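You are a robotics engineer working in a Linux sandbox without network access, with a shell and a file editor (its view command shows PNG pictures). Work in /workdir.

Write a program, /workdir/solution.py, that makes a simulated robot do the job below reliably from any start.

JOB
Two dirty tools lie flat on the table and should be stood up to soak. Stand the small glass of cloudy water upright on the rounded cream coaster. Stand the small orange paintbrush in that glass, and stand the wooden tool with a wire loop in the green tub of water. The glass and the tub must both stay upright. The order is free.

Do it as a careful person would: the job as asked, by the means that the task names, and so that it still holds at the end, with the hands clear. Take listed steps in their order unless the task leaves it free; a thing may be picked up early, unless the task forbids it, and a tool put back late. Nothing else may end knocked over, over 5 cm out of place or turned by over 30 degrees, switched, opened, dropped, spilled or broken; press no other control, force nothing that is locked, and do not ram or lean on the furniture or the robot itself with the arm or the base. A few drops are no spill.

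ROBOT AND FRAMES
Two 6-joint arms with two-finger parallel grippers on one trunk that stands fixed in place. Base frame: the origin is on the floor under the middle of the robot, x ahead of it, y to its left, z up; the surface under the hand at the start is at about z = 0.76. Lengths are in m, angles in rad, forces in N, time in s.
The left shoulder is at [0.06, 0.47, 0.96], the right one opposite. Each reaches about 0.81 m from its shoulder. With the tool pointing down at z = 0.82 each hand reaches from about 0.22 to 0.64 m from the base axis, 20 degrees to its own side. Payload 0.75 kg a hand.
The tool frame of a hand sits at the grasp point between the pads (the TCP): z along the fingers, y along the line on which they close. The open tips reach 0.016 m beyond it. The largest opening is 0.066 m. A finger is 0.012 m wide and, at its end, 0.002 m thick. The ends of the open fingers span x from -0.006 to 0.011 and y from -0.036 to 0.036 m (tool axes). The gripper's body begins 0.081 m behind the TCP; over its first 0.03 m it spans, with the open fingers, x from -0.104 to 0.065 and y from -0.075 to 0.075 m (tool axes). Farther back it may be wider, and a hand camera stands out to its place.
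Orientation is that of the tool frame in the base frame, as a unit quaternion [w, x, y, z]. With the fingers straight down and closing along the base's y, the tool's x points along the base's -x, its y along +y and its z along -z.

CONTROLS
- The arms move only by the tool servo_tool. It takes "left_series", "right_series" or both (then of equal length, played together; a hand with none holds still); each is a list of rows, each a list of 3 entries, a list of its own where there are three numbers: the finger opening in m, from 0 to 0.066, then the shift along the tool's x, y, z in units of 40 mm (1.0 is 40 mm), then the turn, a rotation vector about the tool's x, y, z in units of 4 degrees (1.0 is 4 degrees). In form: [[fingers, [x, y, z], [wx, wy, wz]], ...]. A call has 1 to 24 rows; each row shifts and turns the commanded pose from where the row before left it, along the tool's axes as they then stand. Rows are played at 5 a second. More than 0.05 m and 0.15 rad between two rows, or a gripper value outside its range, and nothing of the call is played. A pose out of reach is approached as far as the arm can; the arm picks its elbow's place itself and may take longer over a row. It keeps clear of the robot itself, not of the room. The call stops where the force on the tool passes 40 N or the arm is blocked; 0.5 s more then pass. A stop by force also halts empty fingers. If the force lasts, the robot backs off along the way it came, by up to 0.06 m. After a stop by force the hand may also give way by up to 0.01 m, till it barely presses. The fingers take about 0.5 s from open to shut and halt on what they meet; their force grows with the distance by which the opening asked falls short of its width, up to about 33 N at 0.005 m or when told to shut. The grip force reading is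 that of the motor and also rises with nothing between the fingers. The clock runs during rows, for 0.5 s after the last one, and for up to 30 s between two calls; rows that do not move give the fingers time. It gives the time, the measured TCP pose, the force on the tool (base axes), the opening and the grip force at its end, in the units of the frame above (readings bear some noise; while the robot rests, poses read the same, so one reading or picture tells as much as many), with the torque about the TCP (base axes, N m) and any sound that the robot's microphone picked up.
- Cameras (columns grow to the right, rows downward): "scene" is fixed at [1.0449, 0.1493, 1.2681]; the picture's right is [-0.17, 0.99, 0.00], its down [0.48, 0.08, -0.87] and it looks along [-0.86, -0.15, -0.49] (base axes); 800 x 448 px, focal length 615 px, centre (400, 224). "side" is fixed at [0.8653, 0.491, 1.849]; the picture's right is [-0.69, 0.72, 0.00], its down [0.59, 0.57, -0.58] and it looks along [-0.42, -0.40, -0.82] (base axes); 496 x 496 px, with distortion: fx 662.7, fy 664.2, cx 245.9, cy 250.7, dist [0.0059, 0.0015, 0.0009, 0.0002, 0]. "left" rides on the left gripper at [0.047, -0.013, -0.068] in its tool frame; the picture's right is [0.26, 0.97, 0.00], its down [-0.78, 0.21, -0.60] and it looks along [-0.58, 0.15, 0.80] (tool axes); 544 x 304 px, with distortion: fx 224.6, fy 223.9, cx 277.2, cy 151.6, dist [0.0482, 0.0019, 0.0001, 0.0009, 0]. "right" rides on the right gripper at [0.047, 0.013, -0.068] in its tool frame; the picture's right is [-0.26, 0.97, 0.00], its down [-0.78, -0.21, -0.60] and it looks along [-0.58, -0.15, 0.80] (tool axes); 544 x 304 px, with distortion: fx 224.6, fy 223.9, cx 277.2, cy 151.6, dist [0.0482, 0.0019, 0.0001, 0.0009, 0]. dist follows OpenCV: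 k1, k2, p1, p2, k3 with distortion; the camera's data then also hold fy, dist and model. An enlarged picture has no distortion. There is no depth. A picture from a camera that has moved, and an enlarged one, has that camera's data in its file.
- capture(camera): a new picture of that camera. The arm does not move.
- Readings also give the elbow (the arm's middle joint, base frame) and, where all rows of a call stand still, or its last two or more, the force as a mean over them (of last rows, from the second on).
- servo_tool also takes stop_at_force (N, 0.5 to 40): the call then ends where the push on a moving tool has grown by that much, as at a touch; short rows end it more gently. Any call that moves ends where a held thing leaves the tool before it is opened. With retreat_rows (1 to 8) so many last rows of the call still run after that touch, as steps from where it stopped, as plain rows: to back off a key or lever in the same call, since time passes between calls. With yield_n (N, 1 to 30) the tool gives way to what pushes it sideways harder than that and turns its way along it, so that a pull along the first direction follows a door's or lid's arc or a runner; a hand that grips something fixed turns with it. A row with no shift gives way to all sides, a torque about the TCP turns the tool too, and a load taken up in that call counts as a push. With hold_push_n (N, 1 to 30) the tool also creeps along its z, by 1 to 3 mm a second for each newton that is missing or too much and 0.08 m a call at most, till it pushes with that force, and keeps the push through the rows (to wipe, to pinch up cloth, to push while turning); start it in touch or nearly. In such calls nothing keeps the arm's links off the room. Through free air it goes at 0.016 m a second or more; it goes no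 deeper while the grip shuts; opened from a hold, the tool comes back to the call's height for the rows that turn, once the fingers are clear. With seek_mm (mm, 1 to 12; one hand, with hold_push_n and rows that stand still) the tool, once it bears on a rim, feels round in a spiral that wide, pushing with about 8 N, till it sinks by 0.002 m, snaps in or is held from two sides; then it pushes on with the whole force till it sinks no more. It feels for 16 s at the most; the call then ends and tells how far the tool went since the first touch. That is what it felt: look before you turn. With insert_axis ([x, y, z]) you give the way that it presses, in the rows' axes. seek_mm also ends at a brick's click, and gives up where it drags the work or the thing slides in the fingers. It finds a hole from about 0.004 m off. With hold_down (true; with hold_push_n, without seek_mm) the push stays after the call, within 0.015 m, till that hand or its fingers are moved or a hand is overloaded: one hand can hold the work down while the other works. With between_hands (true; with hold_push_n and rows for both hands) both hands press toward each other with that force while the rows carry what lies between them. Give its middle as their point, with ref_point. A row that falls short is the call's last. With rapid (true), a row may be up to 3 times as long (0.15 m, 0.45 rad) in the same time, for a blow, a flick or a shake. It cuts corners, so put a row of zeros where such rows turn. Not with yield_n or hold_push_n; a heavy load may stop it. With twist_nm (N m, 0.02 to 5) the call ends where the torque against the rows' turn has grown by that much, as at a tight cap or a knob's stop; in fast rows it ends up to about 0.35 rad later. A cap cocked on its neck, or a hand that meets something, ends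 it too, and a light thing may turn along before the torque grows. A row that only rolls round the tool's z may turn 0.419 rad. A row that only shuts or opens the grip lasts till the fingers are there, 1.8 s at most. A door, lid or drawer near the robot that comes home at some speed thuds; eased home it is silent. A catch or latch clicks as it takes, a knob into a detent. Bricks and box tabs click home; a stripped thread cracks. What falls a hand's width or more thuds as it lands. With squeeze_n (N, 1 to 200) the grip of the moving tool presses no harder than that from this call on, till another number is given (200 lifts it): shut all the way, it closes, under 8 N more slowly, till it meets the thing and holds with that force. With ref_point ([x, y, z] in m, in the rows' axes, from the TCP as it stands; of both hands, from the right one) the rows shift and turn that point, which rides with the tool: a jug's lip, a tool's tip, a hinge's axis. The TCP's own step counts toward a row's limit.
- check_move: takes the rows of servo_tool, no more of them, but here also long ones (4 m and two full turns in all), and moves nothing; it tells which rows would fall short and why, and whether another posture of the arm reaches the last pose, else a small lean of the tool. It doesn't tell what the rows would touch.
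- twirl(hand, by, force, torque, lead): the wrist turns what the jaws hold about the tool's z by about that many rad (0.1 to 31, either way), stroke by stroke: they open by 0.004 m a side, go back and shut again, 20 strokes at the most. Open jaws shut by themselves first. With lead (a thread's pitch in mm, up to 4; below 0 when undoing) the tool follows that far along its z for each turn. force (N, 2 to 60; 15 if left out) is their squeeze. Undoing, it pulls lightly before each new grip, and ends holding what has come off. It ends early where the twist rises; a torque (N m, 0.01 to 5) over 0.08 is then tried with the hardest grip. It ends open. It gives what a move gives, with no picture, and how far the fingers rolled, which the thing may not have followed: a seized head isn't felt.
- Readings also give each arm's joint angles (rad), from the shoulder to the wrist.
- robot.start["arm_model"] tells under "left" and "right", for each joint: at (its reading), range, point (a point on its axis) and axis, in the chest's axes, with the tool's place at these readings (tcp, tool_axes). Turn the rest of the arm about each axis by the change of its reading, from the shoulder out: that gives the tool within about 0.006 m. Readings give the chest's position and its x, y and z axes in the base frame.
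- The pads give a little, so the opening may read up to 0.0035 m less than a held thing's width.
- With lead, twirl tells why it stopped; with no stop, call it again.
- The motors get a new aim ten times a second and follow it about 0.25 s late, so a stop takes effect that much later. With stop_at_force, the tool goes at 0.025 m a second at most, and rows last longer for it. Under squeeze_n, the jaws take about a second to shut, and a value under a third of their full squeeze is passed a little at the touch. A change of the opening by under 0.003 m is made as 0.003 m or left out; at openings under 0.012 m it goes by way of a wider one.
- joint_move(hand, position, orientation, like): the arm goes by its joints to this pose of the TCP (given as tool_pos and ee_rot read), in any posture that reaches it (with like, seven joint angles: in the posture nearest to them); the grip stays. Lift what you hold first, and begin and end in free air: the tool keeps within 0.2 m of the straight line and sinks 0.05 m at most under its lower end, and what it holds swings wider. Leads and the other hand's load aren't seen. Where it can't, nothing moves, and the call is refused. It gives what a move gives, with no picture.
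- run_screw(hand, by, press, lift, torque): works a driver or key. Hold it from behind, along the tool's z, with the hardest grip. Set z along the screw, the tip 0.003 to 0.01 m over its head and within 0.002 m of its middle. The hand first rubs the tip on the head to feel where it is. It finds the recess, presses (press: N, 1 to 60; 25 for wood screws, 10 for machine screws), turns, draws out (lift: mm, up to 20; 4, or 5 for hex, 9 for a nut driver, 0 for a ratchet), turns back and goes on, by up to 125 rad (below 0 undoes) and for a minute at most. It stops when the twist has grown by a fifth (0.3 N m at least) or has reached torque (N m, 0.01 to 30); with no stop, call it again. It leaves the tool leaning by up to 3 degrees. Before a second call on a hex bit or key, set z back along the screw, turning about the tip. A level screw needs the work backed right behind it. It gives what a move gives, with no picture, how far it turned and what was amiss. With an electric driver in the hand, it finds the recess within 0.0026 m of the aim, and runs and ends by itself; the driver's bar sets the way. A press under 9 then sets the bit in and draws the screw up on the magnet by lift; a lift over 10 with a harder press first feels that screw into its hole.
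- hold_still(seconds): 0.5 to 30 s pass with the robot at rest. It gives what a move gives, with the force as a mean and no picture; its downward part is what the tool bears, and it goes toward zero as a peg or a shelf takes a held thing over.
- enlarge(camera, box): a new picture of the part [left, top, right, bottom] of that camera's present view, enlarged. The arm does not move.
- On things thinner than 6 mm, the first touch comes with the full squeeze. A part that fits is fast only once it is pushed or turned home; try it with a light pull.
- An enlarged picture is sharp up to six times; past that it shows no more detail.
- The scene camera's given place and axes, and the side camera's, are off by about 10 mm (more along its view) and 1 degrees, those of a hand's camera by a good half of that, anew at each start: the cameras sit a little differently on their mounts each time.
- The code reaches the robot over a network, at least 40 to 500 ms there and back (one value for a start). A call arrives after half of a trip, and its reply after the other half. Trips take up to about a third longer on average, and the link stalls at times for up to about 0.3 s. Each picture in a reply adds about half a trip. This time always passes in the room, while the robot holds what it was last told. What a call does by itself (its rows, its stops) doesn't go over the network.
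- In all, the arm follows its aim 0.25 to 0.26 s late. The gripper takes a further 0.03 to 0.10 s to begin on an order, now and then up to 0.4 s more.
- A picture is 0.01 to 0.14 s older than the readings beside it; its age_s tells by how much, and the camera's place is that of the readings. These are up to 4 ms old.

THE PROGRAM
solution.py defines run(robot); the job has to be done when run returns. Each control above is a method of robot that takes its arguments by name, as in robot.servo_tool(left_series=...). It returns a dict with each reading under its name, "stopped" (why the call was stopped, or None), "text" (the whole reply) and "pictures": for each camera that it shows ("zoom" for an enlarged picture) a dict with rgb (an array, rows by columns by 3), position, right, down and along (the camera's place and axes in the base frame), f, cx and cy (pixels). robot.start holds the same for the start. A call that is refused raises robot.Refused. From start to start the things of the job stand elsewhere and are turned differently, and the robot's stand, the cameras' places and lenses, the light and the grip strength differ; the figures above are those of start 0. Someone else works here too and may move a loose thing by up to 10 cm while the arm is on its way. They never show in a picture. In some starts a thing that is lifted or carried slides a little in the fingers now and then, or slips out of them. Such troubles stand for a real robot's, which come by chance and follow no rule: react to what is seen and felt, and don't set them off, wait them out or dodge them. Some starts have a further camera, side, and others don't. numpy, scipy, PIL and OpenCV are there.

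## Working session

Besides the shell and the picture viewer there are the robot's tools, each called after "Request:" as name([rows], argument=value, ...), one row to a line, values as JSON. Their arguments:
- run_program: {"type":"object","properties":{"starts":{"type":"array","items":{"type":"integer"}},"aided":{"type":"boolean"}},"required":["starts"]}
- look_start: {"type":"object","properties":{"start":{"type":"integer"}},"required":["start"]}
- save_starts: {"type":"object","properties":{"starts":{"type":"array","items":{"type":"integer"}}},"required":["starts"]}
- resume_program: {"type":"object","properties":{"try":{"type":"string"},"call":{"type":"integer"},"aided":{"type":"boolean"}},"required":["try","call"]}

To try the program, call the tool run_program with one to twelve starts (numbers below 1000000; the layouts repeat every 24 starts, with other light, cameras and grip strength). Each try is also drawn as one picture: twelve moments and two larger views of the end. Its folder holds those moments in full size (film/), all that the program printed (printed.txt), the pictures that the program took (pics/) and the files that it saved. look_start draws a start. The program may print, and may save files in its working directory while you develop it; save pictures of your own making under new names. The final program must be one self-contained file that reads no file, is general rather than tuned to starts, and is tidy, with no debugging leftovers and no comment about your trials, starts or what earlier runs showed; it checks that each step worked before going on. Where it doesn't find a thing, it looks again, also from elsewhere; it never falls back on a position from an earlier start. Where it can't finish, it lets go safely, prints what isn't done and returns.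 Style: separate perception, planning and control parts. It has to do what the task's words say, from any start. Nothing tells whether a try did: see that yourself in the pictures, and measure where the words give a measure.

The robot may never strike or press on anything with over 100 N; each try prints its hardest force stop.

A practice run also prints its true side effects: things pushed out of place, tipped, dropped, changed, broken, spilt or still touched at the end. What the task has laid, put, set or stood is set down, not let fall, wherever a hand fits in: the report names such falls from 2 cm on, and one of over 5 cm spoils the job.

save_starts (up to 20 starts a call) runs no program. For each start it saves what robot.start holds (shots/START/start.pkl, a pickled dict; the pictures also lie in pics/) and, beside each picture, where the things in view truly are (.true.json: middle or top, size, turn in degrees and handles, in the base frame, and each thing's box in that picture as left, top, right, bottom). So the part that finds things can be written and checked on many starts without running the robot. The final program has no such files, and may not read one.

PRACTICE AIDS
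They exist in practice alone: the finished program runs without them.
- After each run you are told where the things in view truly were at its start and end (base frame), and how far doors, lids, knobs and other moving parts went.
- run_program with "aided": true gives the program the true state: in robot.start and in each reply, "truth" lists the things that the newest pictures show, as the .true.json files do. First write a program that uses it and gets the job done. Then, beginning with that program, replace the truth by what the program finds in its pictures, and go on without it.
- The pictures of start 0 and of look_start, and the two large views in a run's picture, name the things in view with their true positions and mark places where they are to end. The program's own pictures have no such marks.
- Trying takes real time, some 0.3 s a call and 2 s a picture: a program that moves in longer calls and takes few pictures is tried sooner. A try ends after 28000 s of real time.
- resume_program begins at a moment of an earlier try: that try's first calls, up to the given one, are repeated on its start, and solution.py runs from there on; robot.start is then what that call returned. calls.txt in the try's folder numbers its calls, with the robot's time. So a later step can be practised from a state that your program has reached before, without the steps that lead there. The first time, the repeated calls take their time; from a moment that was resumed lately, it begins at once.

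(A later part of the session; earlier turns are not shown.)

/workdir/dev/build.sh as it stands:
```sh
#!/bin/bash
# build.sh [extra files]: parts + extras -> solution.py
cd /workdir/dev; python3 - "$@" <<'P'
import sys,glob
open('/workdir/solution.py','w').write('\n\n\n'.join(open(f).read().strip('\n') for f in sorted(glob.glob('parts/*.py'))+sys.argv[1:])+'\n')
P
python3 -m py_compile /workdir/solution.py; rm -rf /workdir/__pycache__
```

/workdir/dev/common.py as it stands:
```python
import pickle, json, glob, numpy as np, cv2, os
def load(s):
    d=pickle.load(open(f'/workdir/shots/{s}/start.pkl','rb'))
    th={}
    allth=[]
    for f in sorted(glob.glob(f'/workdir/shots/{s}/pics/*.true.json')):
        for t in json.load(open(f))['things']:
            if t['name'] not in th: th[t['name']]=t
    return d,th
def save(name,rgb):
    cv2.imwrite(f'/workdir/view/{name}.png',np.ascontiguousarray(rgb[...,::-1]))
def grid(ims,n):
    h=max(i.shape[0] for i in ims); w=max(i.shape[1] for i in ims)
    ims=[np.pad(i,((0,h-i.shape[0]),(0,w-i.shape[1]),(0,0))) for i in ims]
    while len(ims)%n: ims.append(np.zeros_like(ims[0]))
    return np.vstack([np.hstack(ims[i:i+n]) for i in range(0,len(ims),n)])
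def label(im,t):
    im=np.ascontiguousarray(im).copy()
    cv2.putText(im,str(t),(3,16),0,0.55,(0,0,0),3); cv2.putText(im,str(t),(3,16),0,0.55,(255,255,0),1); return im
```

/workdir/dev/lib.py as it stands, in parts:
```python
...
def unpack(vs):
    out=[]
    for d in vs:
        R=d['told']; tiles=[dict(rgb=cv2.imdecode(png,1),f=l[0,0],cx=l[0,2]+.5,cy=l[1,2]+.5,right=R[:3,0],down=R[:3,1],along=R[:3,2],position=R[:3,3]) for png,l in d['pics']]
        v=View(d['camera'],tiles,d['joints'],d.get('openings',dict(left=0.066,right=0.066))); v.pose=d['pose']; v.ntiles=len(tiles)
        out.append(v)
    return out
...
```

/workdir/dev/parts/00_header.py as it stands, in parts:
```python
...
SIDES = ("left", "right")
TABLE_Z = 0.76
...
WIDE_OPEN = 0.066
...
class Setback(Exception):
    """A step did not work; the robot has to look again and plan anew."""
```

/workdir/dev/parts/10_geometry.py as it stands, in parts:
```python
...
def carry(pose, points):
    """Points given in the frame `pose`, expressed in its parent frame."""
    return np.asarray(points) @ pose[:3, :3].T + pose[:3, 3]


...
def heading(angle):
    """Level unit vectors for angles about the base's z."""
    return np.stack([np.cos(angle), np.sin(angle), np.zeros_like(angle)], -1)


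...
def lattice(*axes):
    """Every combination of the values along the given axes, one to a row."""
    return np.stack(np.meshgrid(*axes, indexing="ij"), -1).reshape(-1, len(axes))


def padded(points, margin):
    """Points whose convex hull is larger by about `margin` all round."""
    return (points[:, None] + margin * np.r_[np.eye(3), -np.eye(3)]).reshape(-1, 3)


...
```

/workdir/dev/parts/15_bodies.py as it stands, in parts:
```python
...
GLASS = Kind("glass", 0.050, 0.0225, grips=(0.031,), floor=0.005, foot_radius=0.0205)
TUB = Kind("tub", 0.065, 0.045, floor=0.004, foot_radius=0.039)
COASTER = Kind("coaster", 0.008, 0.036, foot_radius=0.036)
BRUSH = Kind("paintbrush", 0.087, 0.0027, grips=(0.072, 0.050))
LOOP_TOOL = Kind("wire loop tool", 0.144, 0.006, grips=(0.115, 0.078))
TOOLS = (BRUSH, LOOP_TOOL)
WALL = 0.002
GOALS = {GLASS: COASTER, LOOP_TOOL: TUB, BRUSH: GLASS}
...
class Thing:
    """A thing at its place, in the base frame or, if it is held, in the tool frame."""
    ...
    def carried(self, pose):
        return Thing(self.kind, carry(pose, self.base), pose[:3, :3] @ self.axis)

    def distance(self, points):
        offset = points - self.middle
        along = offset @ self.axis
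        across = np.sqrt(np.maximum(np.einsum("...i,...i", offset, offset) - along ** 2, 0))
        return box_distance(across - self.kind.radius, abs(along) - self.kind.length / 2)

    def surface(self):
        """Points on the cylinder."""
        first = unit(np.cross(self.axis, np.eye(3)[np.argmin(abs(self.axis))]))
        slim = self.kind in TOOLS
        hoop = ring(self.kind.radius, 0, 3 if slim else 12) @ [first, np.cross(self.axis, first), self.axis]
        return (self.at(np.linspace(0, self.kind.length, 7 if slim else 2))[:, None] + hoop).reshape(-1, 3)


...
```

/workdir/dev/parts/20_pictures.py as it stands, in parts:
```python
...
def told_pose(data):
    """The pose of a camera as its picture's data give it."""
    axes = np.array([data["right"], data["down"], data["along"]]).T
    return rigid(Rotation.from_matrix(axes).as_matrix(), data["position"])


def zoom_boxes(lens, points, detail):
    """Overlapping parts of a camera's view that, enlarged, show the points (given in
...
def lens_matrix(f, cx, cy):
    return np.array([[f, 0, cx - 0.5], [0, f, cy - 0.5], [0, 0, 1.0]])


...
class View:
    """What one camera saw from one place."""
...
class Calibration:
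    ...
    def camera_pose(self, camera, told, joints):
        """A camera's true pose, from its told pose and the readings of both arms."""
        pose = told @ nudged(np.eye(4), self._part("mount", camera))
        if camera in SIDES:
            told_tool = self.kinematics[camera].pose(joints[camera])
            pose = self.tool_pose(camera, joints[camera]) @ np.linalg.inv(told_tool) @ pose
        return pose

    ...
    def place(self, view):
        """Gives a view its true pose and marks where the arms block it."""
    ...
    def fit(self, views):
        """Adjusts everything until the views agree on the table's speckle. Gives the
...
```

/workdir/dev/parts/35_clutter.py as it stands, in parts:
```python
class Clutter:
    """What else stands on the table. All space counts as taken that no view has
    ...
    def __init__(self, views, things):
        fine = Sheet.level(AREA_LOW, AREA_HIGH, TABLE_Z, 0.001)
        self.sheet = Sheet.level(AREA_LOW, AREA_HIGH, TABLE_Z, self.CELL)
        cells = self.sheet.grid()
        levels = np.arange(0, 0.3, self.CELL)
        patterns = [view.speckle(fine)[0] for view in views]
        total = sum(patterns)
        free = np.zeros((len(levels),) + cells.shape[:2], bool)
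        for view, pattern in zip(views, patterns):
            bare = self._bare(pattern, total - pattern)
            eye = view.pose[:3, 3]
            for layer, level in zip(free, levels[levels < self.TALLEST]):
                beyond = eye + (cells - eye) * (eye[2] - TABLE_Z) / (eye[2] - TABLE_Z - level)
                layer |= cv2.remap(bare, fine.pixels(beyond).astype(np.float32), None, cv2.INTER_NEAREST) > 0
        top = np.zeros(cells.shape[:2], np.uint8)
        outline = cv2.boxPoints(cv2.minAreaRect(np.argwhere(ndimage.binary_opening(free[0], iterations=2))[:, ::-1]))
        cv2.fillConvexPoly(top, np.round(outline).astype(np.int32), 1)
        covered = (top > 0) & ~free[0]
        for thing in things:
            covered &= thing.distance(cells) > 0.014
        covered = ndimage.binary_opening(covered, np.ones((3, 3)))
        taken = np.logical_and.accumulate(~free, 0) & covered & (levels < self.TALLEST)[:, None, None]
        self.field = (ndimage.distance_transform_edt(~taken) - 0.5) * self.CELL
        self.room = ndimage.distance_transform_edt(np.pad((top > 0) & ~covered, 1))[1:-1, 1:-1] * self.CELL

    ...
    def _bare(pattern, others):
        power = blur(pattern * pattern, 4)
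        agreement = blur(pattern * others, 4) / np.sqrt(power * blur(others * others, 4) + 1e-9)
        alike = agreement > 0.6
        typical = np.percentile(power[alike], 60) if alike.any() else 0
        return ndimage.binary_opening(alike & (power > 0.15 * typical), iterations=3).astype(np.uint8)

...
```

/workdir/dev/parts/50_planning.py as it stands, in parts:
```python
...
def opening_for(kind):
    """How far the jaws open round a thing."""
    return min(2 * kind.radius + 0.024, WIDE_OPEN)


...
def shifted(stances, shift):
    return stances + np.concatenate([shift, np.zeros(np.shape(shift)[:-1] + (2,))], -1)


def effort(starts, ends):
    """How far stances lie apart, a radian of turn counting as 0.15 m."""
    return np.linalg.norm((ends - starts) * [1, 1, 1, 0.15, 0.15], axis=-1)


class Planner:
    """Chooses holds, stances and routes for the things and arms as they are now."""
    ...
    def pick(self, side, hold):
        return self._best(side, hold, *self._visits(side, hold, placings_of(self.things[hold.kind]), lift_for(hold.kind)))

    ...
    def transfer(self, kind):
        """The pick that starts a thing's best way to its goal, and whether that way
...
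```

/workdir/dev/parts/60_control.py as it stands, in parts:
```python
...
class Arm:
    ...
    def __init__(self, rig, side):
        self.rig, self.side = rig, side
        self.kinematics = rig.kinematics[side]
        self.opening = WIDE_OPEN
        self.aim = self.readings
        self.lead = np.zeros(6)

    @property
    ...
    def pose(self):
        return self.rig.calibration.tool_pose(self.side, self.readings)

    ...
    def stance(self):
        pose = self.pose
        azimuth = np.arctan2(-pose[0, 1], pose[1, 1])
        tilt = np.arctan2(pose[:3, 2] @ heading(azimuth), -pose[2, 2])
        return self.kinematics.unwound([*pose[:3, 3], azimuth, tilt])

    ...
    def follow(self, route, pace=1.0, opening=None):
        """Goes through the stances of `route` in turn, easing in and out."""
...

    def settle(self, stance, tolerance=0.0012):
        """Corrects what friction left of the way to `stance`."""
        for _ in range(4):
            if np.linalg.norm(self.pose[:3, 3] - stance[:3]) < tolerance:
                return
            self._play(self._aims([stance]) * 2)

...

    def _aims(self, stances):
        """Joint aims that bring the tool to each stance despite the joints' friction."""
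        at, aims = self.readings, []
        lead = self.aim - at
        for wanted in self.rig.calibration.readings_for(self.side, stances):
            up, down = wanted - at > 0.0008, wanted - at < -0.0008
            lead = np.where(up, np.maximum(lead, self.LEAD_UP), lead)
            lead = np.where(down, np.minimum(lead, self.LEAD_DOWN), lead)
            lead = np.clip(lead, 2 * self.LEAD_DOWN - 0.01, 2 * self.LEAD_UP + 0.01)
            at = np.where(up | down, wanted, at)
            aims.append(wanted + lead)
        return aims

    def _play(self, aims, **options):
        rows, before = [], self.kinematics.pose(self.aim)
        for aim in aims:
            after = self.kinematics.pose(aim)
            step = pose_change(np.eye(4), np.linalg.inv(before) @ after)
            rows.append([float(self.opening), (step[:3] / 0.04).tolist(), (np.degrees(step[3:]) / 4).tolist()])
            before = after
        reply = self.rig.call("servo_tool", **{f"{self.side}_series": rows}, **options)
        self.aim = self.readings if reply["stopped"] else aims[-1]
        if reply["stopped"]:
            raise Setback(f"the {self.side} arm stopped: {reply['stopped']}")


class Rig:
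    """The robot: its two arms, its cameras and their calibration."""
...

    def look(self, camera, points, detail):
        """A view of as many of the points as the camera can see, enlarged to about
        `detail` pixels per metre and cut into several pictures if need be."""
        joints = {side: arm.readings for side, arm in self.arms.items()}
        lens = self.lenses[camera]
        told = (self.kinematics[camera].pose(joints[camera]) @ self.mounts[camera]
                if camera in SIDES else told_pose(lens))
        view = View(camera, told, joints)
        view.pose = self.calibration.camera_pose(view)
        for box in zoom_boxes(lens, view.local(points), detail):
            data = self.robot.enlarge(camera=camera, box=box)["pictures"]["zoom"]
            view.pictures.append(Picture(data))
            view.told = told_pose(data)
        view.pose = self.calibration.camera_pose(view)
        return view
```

```bash
cd /workdir/dev; python3 - <<'P'
s=open('parts/60_control.py').read()
a=s.index('    def settle('); b=s.index('    def _aims(')
s=s[:a]+'''    def settle(self, stance, tolerance=0.002):
        """Corrects what friction left of the way to `stance`."""
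        for _ in range(3):
            if np.linalg.norm(self.pose[:3, 3] - stance[:3]) < tolerance:
                return
            self._play(self._aims([stance]) * 2)

    def rest(self):
        """Takes the pull off the joints, so that the arm doesn't creep on."""
        self._play([self.readings + (self.LEAD_UP + self.LEAD_DOWN) / 2])

    def grip(self, opening, steps=3):
        """Moves the jaws gently to an opening, and gives them time to get there."""
        self._play([self.aim] * (steps + 2), np.r_[np.linspace(self.width, opening, steps + 1)[1:], opening, opening])
        self.opening = opening

'''+s[b:]
s=s.replace('''    def _play(self, aims, **options):
        rows, before = [], self.kinematics.pose(self.aim)
        for aim in aims:''','''    def _play(self, aims, openings=None):
        rows, before = [], self.kinematics.pose(self.aim)
        openings = np.full(len(aims), self.opening) if openings is None else openings.clip(0, WIDE_OPEN)
        for aim, opening in zip(aims, openings):''')
s=s.replace("float(self.opening), (step","float(opening), (step").replace(''': rows}, **options)''',''': rows})''')
s=s.replace("        self.lead = np.zeros(6)\n","")
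a=s.index('    def look(')
s=s[:a]+'''    def look(self, cameras, points, detail):
        """A view from each camera that can see some of the points, enlarged to about
        `detail` pixels per metre."""
        joints = {side: arm.readings for side, arm in self.arms.items()}
        openings = {side: arm.width for side, arm in self.arms.items()}
        views = []
        for camera in cameras:
            lens = self.lenses[camera]
            told = (self.kinematics[camera].pose(joints[camera]) @ self.mounts[camera]
                    if camera in SIDES else told_pose(lens))
            to_camera = np.linalg.inv(self.calibration.camera_pose(camera, told, joints))
            tiles = [self.robot.enlarge(camera=camera, box=box)["pictures"]["zoom"]
                     for box in zoom_boxes(lens, carry(to_camera, points), detail)]
            if tiles:
                views.append(View(camera, tiles, joints, openings))
                self.calibration.place(views[-1])
        return views
'''
open('parts/60_control.py','w').write(s)
s=open('parts/35_clutter.py').read()
s=s.replace('''        return ndimage.binary_opening(alike & (power > 0.15 * typical), iterations=3).astype(np.uint8)''','''        return ndimage.binary_erosion(alike & (power > 0.15 * typical), np.ones((11, 11))).astype(np.uint8)''')
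s=s.replace("thing.distance(cells) > 0.014","thing.distance(cells) > 0.02")
open('parts/35_clutter.py','w').write(s)
P
cat > parts/70_job.py <<'E'
# =============================================================================
# The job
# =============================================================================

def stance_of(side, x, y, z, azimuth, tilt):
    """A stance given for the left arm, in degrees, or its mirror image for the right."""
    mirror = 1 if side == "left" else -1
    return np.array([x, mirror * y, z, mirror * np.radians(azimuth), np.radians(tilt)])


class Job:
    """Looks, plans and moves one thing at a time until everything is at its goal."""

    # Out of the way, with the camera on the table.
    HOME = (0.33, 0.38, 1.06, -68, 15)
    # Between them, these show all of the table from many sides and turn every joint.
    LOOKOUTS = [(0.28, 0.10, 1.02, 10, -14), (0.41, 0.10, 1.02, 25, -5), (0.50, 0.10, 0.99, -20, 18),
                (0.46, 0.12, 0.98, -120, 12), (0.44, 0.14, 1.00, -175, -15), (0.30, 0.08, 0.99, -85, -8),
                (0.36, 0.20, 0.98, -55, 28)]
    TABLE = lattice(np.linspace(0.2, 0.74, 19), np.linspace(-0.38, 0.32, 24), [TABLE_Z])
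    MOST_ROUNDS = 14

    def __init__(self, robot):
        self.rig = Rig(robot)
        self.arms = self.rig.arms
        self.things, self.clutter = {}, None

    def run(self):
        self.survey()
        for _ in range(self.MOST_ROUNDS):
            if not self.left_to_do():
                self.check(KINDS)
            choice = self.choose()
            if choice is None:
                break
            visit, relayed = choice
            try:
                hold = self.take(visit)
                self.leave(visit.side, hold, relayed)
            except Setback as setback:
                print(f"Trying again: {setback}.")
                self.withdraw(visit.side)
            self.go_home(visit.side)
            self.check([visit.hold.kind, GOALS[visit.hold.kind]])
        for kind in self.left_to_do():
            print(f"Not done: the {kind.name} is not standing on or in the {GOALS[kind].name}.")

    # ----- knowing where things are

    def survey(self):
        """Calibrates the robot on the table and finds the things and the clutter."""
        for side, arm in self.arms.items():
            arm.follow([stance_of(side, *self.HOME)], opening=WIDE_OPEN)
            arm.rest()
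        views = self.rig.look(self.rig.fixed_cameras, self.TABLE, 1700)
        for side, arm in self.arms.items():
            for lookout in self.LOOKOUTS:
                arm.follow([stance_of(side, *lookout)])
                arm.rest()
                views += self.rig.look([side], self.TABLE, 1200)
            arm.follow([stance_of(side, *self.HOME)])
            arm.rest()
        self.fit = self.rig.calibration.fit(views)
        self.update(KINDS, views, anywhere=True)
        self.clutter = Clutter(views, self.things.values())

    def update(self, kinds, views, anywhere=False):
        """Finds things in the views, near their last places or anywhere. Gives those not found."""
        for kind in kinds:
            thing = find(kind, views, self.things, None if anywhere else self.things.get(kind))
            self.things.pop(kind, None)
            if thing:
                self.things[kind] = thing
        return [kind for kind in kinds if kind not in self.things]

    def glance(self, things):
        """Close views of the places of some things, from every camera."""
        points = padded(np.concatenate([thing.surface() for thing in things]), 0.025)
        return self.rig.look(self.rig.lenses, points, 1800)

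    def check(self, kinds):
        """Looks whether things are where they should be, and searches for those that aren't."""
        kinds = [kind for kind in KINDS if kind in kinds or kind not in self.things]
        views = []
        for kind in kinds:
            if kind in self.things and not (kind in GOALS and GOALS[kind] in kinds and self.is_done(kind)):
                views += self.glance([self.things[kind]] + [self.things[k] for k in GOALS if GOALS[k] is kind and self.is_done(k)])
        missing = self.update(kinds, views)
        if missing:
            self.update(missing, self.rig.look(self.rig.lenses, self.TABLE, 1400), anywhere=True)

    def is_done(self, kind):
        thing, goal = self.things.get(kind), self.things.get(GOALS[kind])
        if not (thing and goal):
            return False
        off_middle = np.linalg.norm((thing.base - goal.base)[:2])
        if kind is GLASS:
            return off_middle < 0.012
        return off_middle < goal.kind.radius and thing.axis[2] > 0.4

    def left_to_do(self):
        return [kind for kind in GOALS if not self.is_done(kind)]

    # ----- deciding

    def planner(self):
        stances = {side: arm.stance for side, arm in self.arms.items()}
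        return Planner(self.rig.kinematics, self.clutter, self.things, stances)

    def choose(self):
        """The next pick: the glass before the tools, the easier tool first."""
        choices = []
        for kind in self.left_to_do():
            if kind in self.things and GOALS[kind] in self.things:
                visit, relayed = self.planner().transfer(kind)
                if visit and kind is GLASS:
                    return visit, relayed
                if visit:
                    choices.append((visit, relayed))
        return min(choices, key=lambda choice: choice[0].cost, default=None)

    # ----- moving

    def travel(self, side, goal, opening, hold=None):
        arm = self.arms[side]
        route = self.planner().route(side, goal, arm.width if hold else opening, hold)
        if route is None:
            raise Setback(f"no clear way for the {side} arm")
        arm.follow(route, pace=0.45 if hold and hold.kind is GLASS else 0.9, opening=opening)
        arm.rest()

    def go_home(self, side):
        arm, home = self.arms[side], stance_of(side, *self.HOME)
        route = self.planner().route(side, home, arm.opening)
        arm.follow([shifted(arm.stance, 0.1 * UP), home] if route is None else route)
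        arm.grip(WIDE_OPEN, steps=1)
        arm.rest()

    def withdraw(self, side):
        """Opens the hand and draws it back along its fingers."""
        arm = self.arms[side]
        arm.grip(max(arm.opening, min(arm.width + 0.024, WIDE_OPEN)))
        arm.follow([shifted(arm.stance, -Planner.BACK_OFF * arm.pose[:3, 2])], pace=0.5)

    def take(self, visit):
        """Picks a thing up, and gives the hold on it."""
        side, kind, arm = visit.side, visit.hold.kind, self.arms[visit.side]
        self.travel(side, visit.stances[0], opening_for(kind))
        if self.update([kind], self.glance([self.things[kind]])):
            raise Setback(f"the {kind.name} is not where it was")
        visit = self.planner().pick(side, visit.hold)
        if not np.isfinite(visit.cost) or effort(arm.stance, visit.stances[0]) > 0.05:
            raise Setback(f"the {kind.name} has been moved")
        before, at, raised = visit.stances
        near = at + (before - at) * (0 if kind is GLASS else 0.12)
        arm.follow([before, near], pace=0.45)
        arm.settle(near)
        if kind is not GLASS:
            arm.follow([shifted(at, -0.002 * UP)], pace=0.15)
        arm.grip(0.0, steps=6)
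        self.probe("gripped", side, visit.hold, at)
        self.feel(side, kind)
        arm.follow([raised], pace=0.3)
        self.probe("raised", side, visit.hold, raised)
        self.feel(side, kind)
        return visit.hold

    def feel(self, side, kind):
        """Makes sure that the jaws stand as wide as the thing is."""
        width = self.arms[side].width
        if not kind.radius * 0.3 < width < 2 * kind.radius + 0.005:
            raise Setback(f"the {kind.name} is not in the {side} hand")

    def leave(self, side, hold, relayed):
        """Brings the held thing to its goal, or to a stop on the table, and lets go."""
        kind, arm = hold.kind, self.arms[side]
        plan = lambda: (self.planner().set_down if relayed else self.planner().delivery)(side, hold)
        visit = plan()
        for _ in range(4):
            if not np.isfinite(visit.cost):
                raise Setback(f"no place for the {kind.name}")
            self.travel(side, visit.stances[0], 0.0, hold)
            self.feel(side, kind)
            watched = [hold.carried(arm.pose)] + ([] if relayed else [self.things[GOALS[kind]]])
            views = self.glance(watched)
            hold = find_in_hand(hold, arm.pose, views)
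            if not relayed and self.update([GOALS[kind]], views):
                self.check([GOALS[kind]])
            visit = plan()
            if effort(arm.stance, visit.stances[0]) < 0.015:
                break
        above, at, after = visit.stances
        arm.settle(above)
        arm.follow([at], pace=0.25)
        arm.settle(at)
        self.probe("lowered", side, hold, at)
        arm.grip(opening_for(kind), steps=5)
        self.things[kind] = hold.carried(arm.pose)
        self.probe("opened", side, hold, at)
        arm.follow([after], pace=0.4)


def run(robot):
    Job(robot).run()
E
sed -i 's/^TOOLS = (BRUSH, LOOP_TOOL)/KINDS = (TUB, COASTER, GLASS, LOOP_TOOL, BRUSH)\nTOOLS = (BRUSH, LOOP_TOOL)/' parts/15_bodies.py
cat > recorder.py <<'E'
import pickle as _pickle, time as _time, traceback as _tb
NAMES={'small glass':GLASS,'round clay coaster':COASTER,'small paintbrush':BRUSH,'wire loop tool':LOOP_TOOL,'clay reclaim tub':TUB}
class REC:
    truth={}; looks=[]; events=[]; n=0; t=0; job=None; trace=[]
NOTES=[]
def note(*a): NOTES.append('[%d %.0fs] '%(REC.n,REC.t)+' '.join(np.array2string(x,precision=1,suppress_small=True,max_line_width=200) if isinstance(x,np.ndarray) else ('%.1f'%x if isinstance(x,float) else str(x)) for x in a))
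def dump(name,x): _pickle.dump(x,open(name,'wb'))
class Recorder:
    def __init__(s,robot):
        s.robot=robot; s.start=robot.start; s.Refused=robot.Refused; s.see(robot.start)
    def see(s,r):
        for t in r.get('truth',[]):
            old=REC.truth.get(t['name'])
            if old and 'centre' in t and t['name'] not in NAMES and np.linalg.norm(np.subtract(old['centre'],t['centre']))>0.004: note('MOVED',t['name'],old['centre'],t['centre'])
            REC.truth[t['name']]=dict(t,n=REC.n)
            if t['name'] in NAMES: REC.trace.append((REC.n,REC.t,t))
    def __getattr__(s,name):
        def f(**k):
            r=getattr(s.robot,name)(**k); REC.n+=1; REC.t=r.get('time',REC.t); s.see(r)
            if r.get('stopped'): note('STOPPED',r['stopped'])
            if name!='enlarge':
                REC.events.append((REC.n,name,k,{a:b for a,b in r.items() if a not in('pictures','truth')}))
                for a in r:
                    if 'sound' in a or 'heard' in a or 'short' in a: note(a,r[a])
            return r
        return f
_vinit=View.__init__
def _vi(self,camera,tiles,joints,openings):
    _vinit(self,camera,tiles,joints,openings)
    self.raw=dict(camera=camera,told=self.told,joints=joints,openings=openings,pics=[(cv2.imencode('.jpg',t['rgb'][...,2::-1],[1,97,cv2.IMWRITE_JPEG_SAMPLING_FACTOR,cv2.IMWRITE_JPEG_SAMPLING_FACTOR_444])[1],lens_matrix(t['f'],t['cx'],t['cy'])) for t in tiles])
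View.__init__=_vi
def pack(views):
    for v in views: v.raw['pose']=v.pose
    return [v.raw for v in views]
def tup(t): return None if t is None else (t.kind.name,t.base.copy(),t.axis.copy())
def true_thing(kind):
    t=[REC.truth.get(n) for n,k in NAMES.items() if k is kind][0]
    if t is None: return None
    c=np.array(t['centre'])
    if kind in TOOLS:
        up=np.clip((t['foot_top_z'][1]-t['foot_top_z'][0]-2*kind.radius*0.6)/kind.length,0,1); up=0 if up<0.1 else up
        ax=-heading(np.radians(t['yaw']))*np.sqrt(1-up*up)+up*UP
        if not up and c[2]<TABLE_Z+kind.radius+0.002: c[2]=TABLE_Z+kind.radius
        return Thing(kind,c-ax*kind.length/2,ax)
    return Thing(kind,np.r_[c[:2],t['foot_top_z'][0]],UP)
def record(what,views,**k): REC.looks.append(dict(what=what,n=REC.n,views=pack(views),truth=dict(REC.truth),**k))
def _probe(self,what,side,hold,wanted):
    arm=self.arms[side]; th=hold.carried(arm.pose); msg=[what,hold.kind.name[:5],side[0],'err',(arm.stance-wanted)[:3]*1e3,'az,tilt',np.degrees(wanted[3:]),'w',arm.width*1e3]
    if PROBE:
        views=self.rig.look([c for c in self.rig.lenses if c in PROBE or c==side],padded(th.surface(),0.02),1500); record(what,views,hold=tup(hold),side=side,tool=arm.pose)
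        t=REC.truth.get([n for n,k in NAMES.items() if k is hold.kind][0])
        if t: msg+=['true-pred in tool',(np.array(t['centre'])-th.middle)@arm.pose[:3,:3]*1e3,'yaw,tilt',t['yaw'],t['tilt'],t['foot_top_z']]
    note(*msg)
Job.probe=_probe
PROBE=('scene','side')
def run(robot):
    job=None
    try:
        job=REC.job=Job(Recorder(robot)); job.run()
    except Exception: print(_tb.format_exc()[-900:])
    finally:
        note('end',getattr(job,'fit',None)); open('notes.txt','w').write('\n'.join(NOTES)+'\n')
        st={k:v for k,v in robot.start.items()}
        dump('data.pkl',dict(looks=REC.looks,start=st,values=job.rig.calibration.values,events=REC.events,trace=REC.trace))
E
cat > stub.py <<'E'
def find(kind,views,things,near):
    t=true_thing(kind); record('find',views,kind=kind.name,near=tup(near),things=[tup(x) for x in things.values()])
    if t and near and np.linalg.norm(t.middle-near.middle)>0.006: note('find',kind.name,'shift',(t.middle-near.middle)*1e3)
    if t and near and np.linalg.norm(t.middle-near.middle)>0.04: return None
    return t
def find_in_hand(hold,pose,views):
    record('hand',views,hold=tup(hold),tool=pose); t=true_thing(hold.kind)
    d=(t.middle-hold.carried(pose).middle)@pose[:3,:3]; note('in hand: true-pred',d*1e3)
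    s=d@hold.axis
    return Thing(hold.kind,hold.base+(s if abs(s)>0.004 else 0)*hold.axis,hold.axis)
E
python3 - <<'P'
s=open('/workdir/dev/lib.py').read()
s=s.replace("rgb=cv2.imdecode(png,1),","rgb=cv2.imdecode(png,1)[...,::-1 if png.ravel()[0]==255 else 1],")
open('/workdir/dev/lib.py','w').write(s)
P
./build.sh recorder.py stub.py; df -h /workdir | tail -1; du -sh /workdir/runs
```

```text
/dev/vda        252G  2.0G   80G   3% /
325M	/workdir/runs
```

Request:
run_program(starts=[3], aided=true)

```text
start 3: the program ran to its end; ended at 256 s after 244 calls; force stops 0; side effects: none; picture: runs/008_start3/film.png
truly, at the start (base frame, m): small glass middle [0.482, -0.057, 0.785], turned -53.0 degrees; round clay coaster middle [0.34, 0.113, 0.764], turned 82.0 degrees; small paintbrush middle [0.389, 0.011, 0.762], turned 90.0 degrees; wire loop tool middle [0.303, -0.042, 0.766], turned 31.0 degrees; clay reclaim tub middle [0.565, 0.13, 0.793], turned 137.0 degrees; clear plastic film middle [0.338, 0.251, 0.773], its own corners [[0.254, 0.321, 0.76], [0.241, 0.201, 0.76], [0.422, 0.181, 0.76], [0.436, 0.298, 0.76]], 99% lying open; clear parts tray middle [0.336, 0.245, 0.769], turned -90.0 degrees; instruction leaflet middle [0.327, 0.239, 0.76], its own corners [[0.238, 0.297, 0.76], [0.258, 0.159, 0.76], [0.416, 0.182, 0.76], [0.396, 0.32, 0.76]], 100% lying open; lid middle [0.622, 0.259, 0.88], turned -96.0 degrees
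truly, at the end (base frame, m): small glass middle [0.336, 0.118, 0.793], turned -52.0 degrees; round clay coaster middle [0.34, 0.113, 0.764], turned 82.0 degrees; small paintbrush middle [0.333, 0.127, 0.81], turned -75.0 degrees; wire loop tool middle [0.585, 0.134, 0.814], turned 176.0 degrees; clay reclaim tub middle [0.565, 0.13, 0.793], turned 137.0 degrees; used paper towel middle [0.294, 0.447, 0.765], its own corners [[0.246, 0.477, 0.763], [0.292, 0.39, 0.765], [0.342, 0.416, 0.763], [0.297, 0.504, 0.764]], 100% lying open; wheel speed dial middle [0.362, 0.531, 0.799], turned to 0.0 degrees (shut 0.0, open 180.0); wheel head middle [0.358, 0.596, 0.841], turned -90.0 degrees; used paper towel middle [0.285, 0.471, 0.77], its own corners [[0.24, 0.533, 0.769], [0.302, 0.395, 0.768], [0.329, 0.409, 0.771], [0.267, 0.547, 0.771]], 90% lying open; clear plastic film middle [0.338, 0.251, 0.773], its own corners [[0.254, 0.321, 0.76], [0.241, 0.201, 0.76], [0.422, 0.181, 0.76], [0.436, 0.298, 0.76]], 99% lying open; cardboard box middle [0.376, 0.536, 0.801], turned -71.0 degrees; splash pan middle [0.358, 0.596, 0.827], turned -79.0 degrees; vase shaping guide middle [0.316, 0.517, 0.767], turned -90.0 degrees; clear parts tray middle [0.336, 0.245, 0.769], turned -90.0 degrees; bowl shaping guide middle [0.331, 0.531, 0.767], turned -90.0 degrees; instruction leaflet middle [0.327, 0.239, 0.76], its own corners [[0.238, 0.297, 0.76], [0.258, 0.159, 0.76], [0.416, 0.182, 0.76], [0.396, 0.32, 0.76]], 100% lying open
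truly, parts that move: wheel speed dial turns from 0 (shut) to 180 (open) degrees: 0 at the start, 0 to 0 on the way, 0 at the end; tea light carton lid turns from 0 (shut) to 170 (open) degrees: -0 at the start, -0 to -0 on the way, -0 at the end
```

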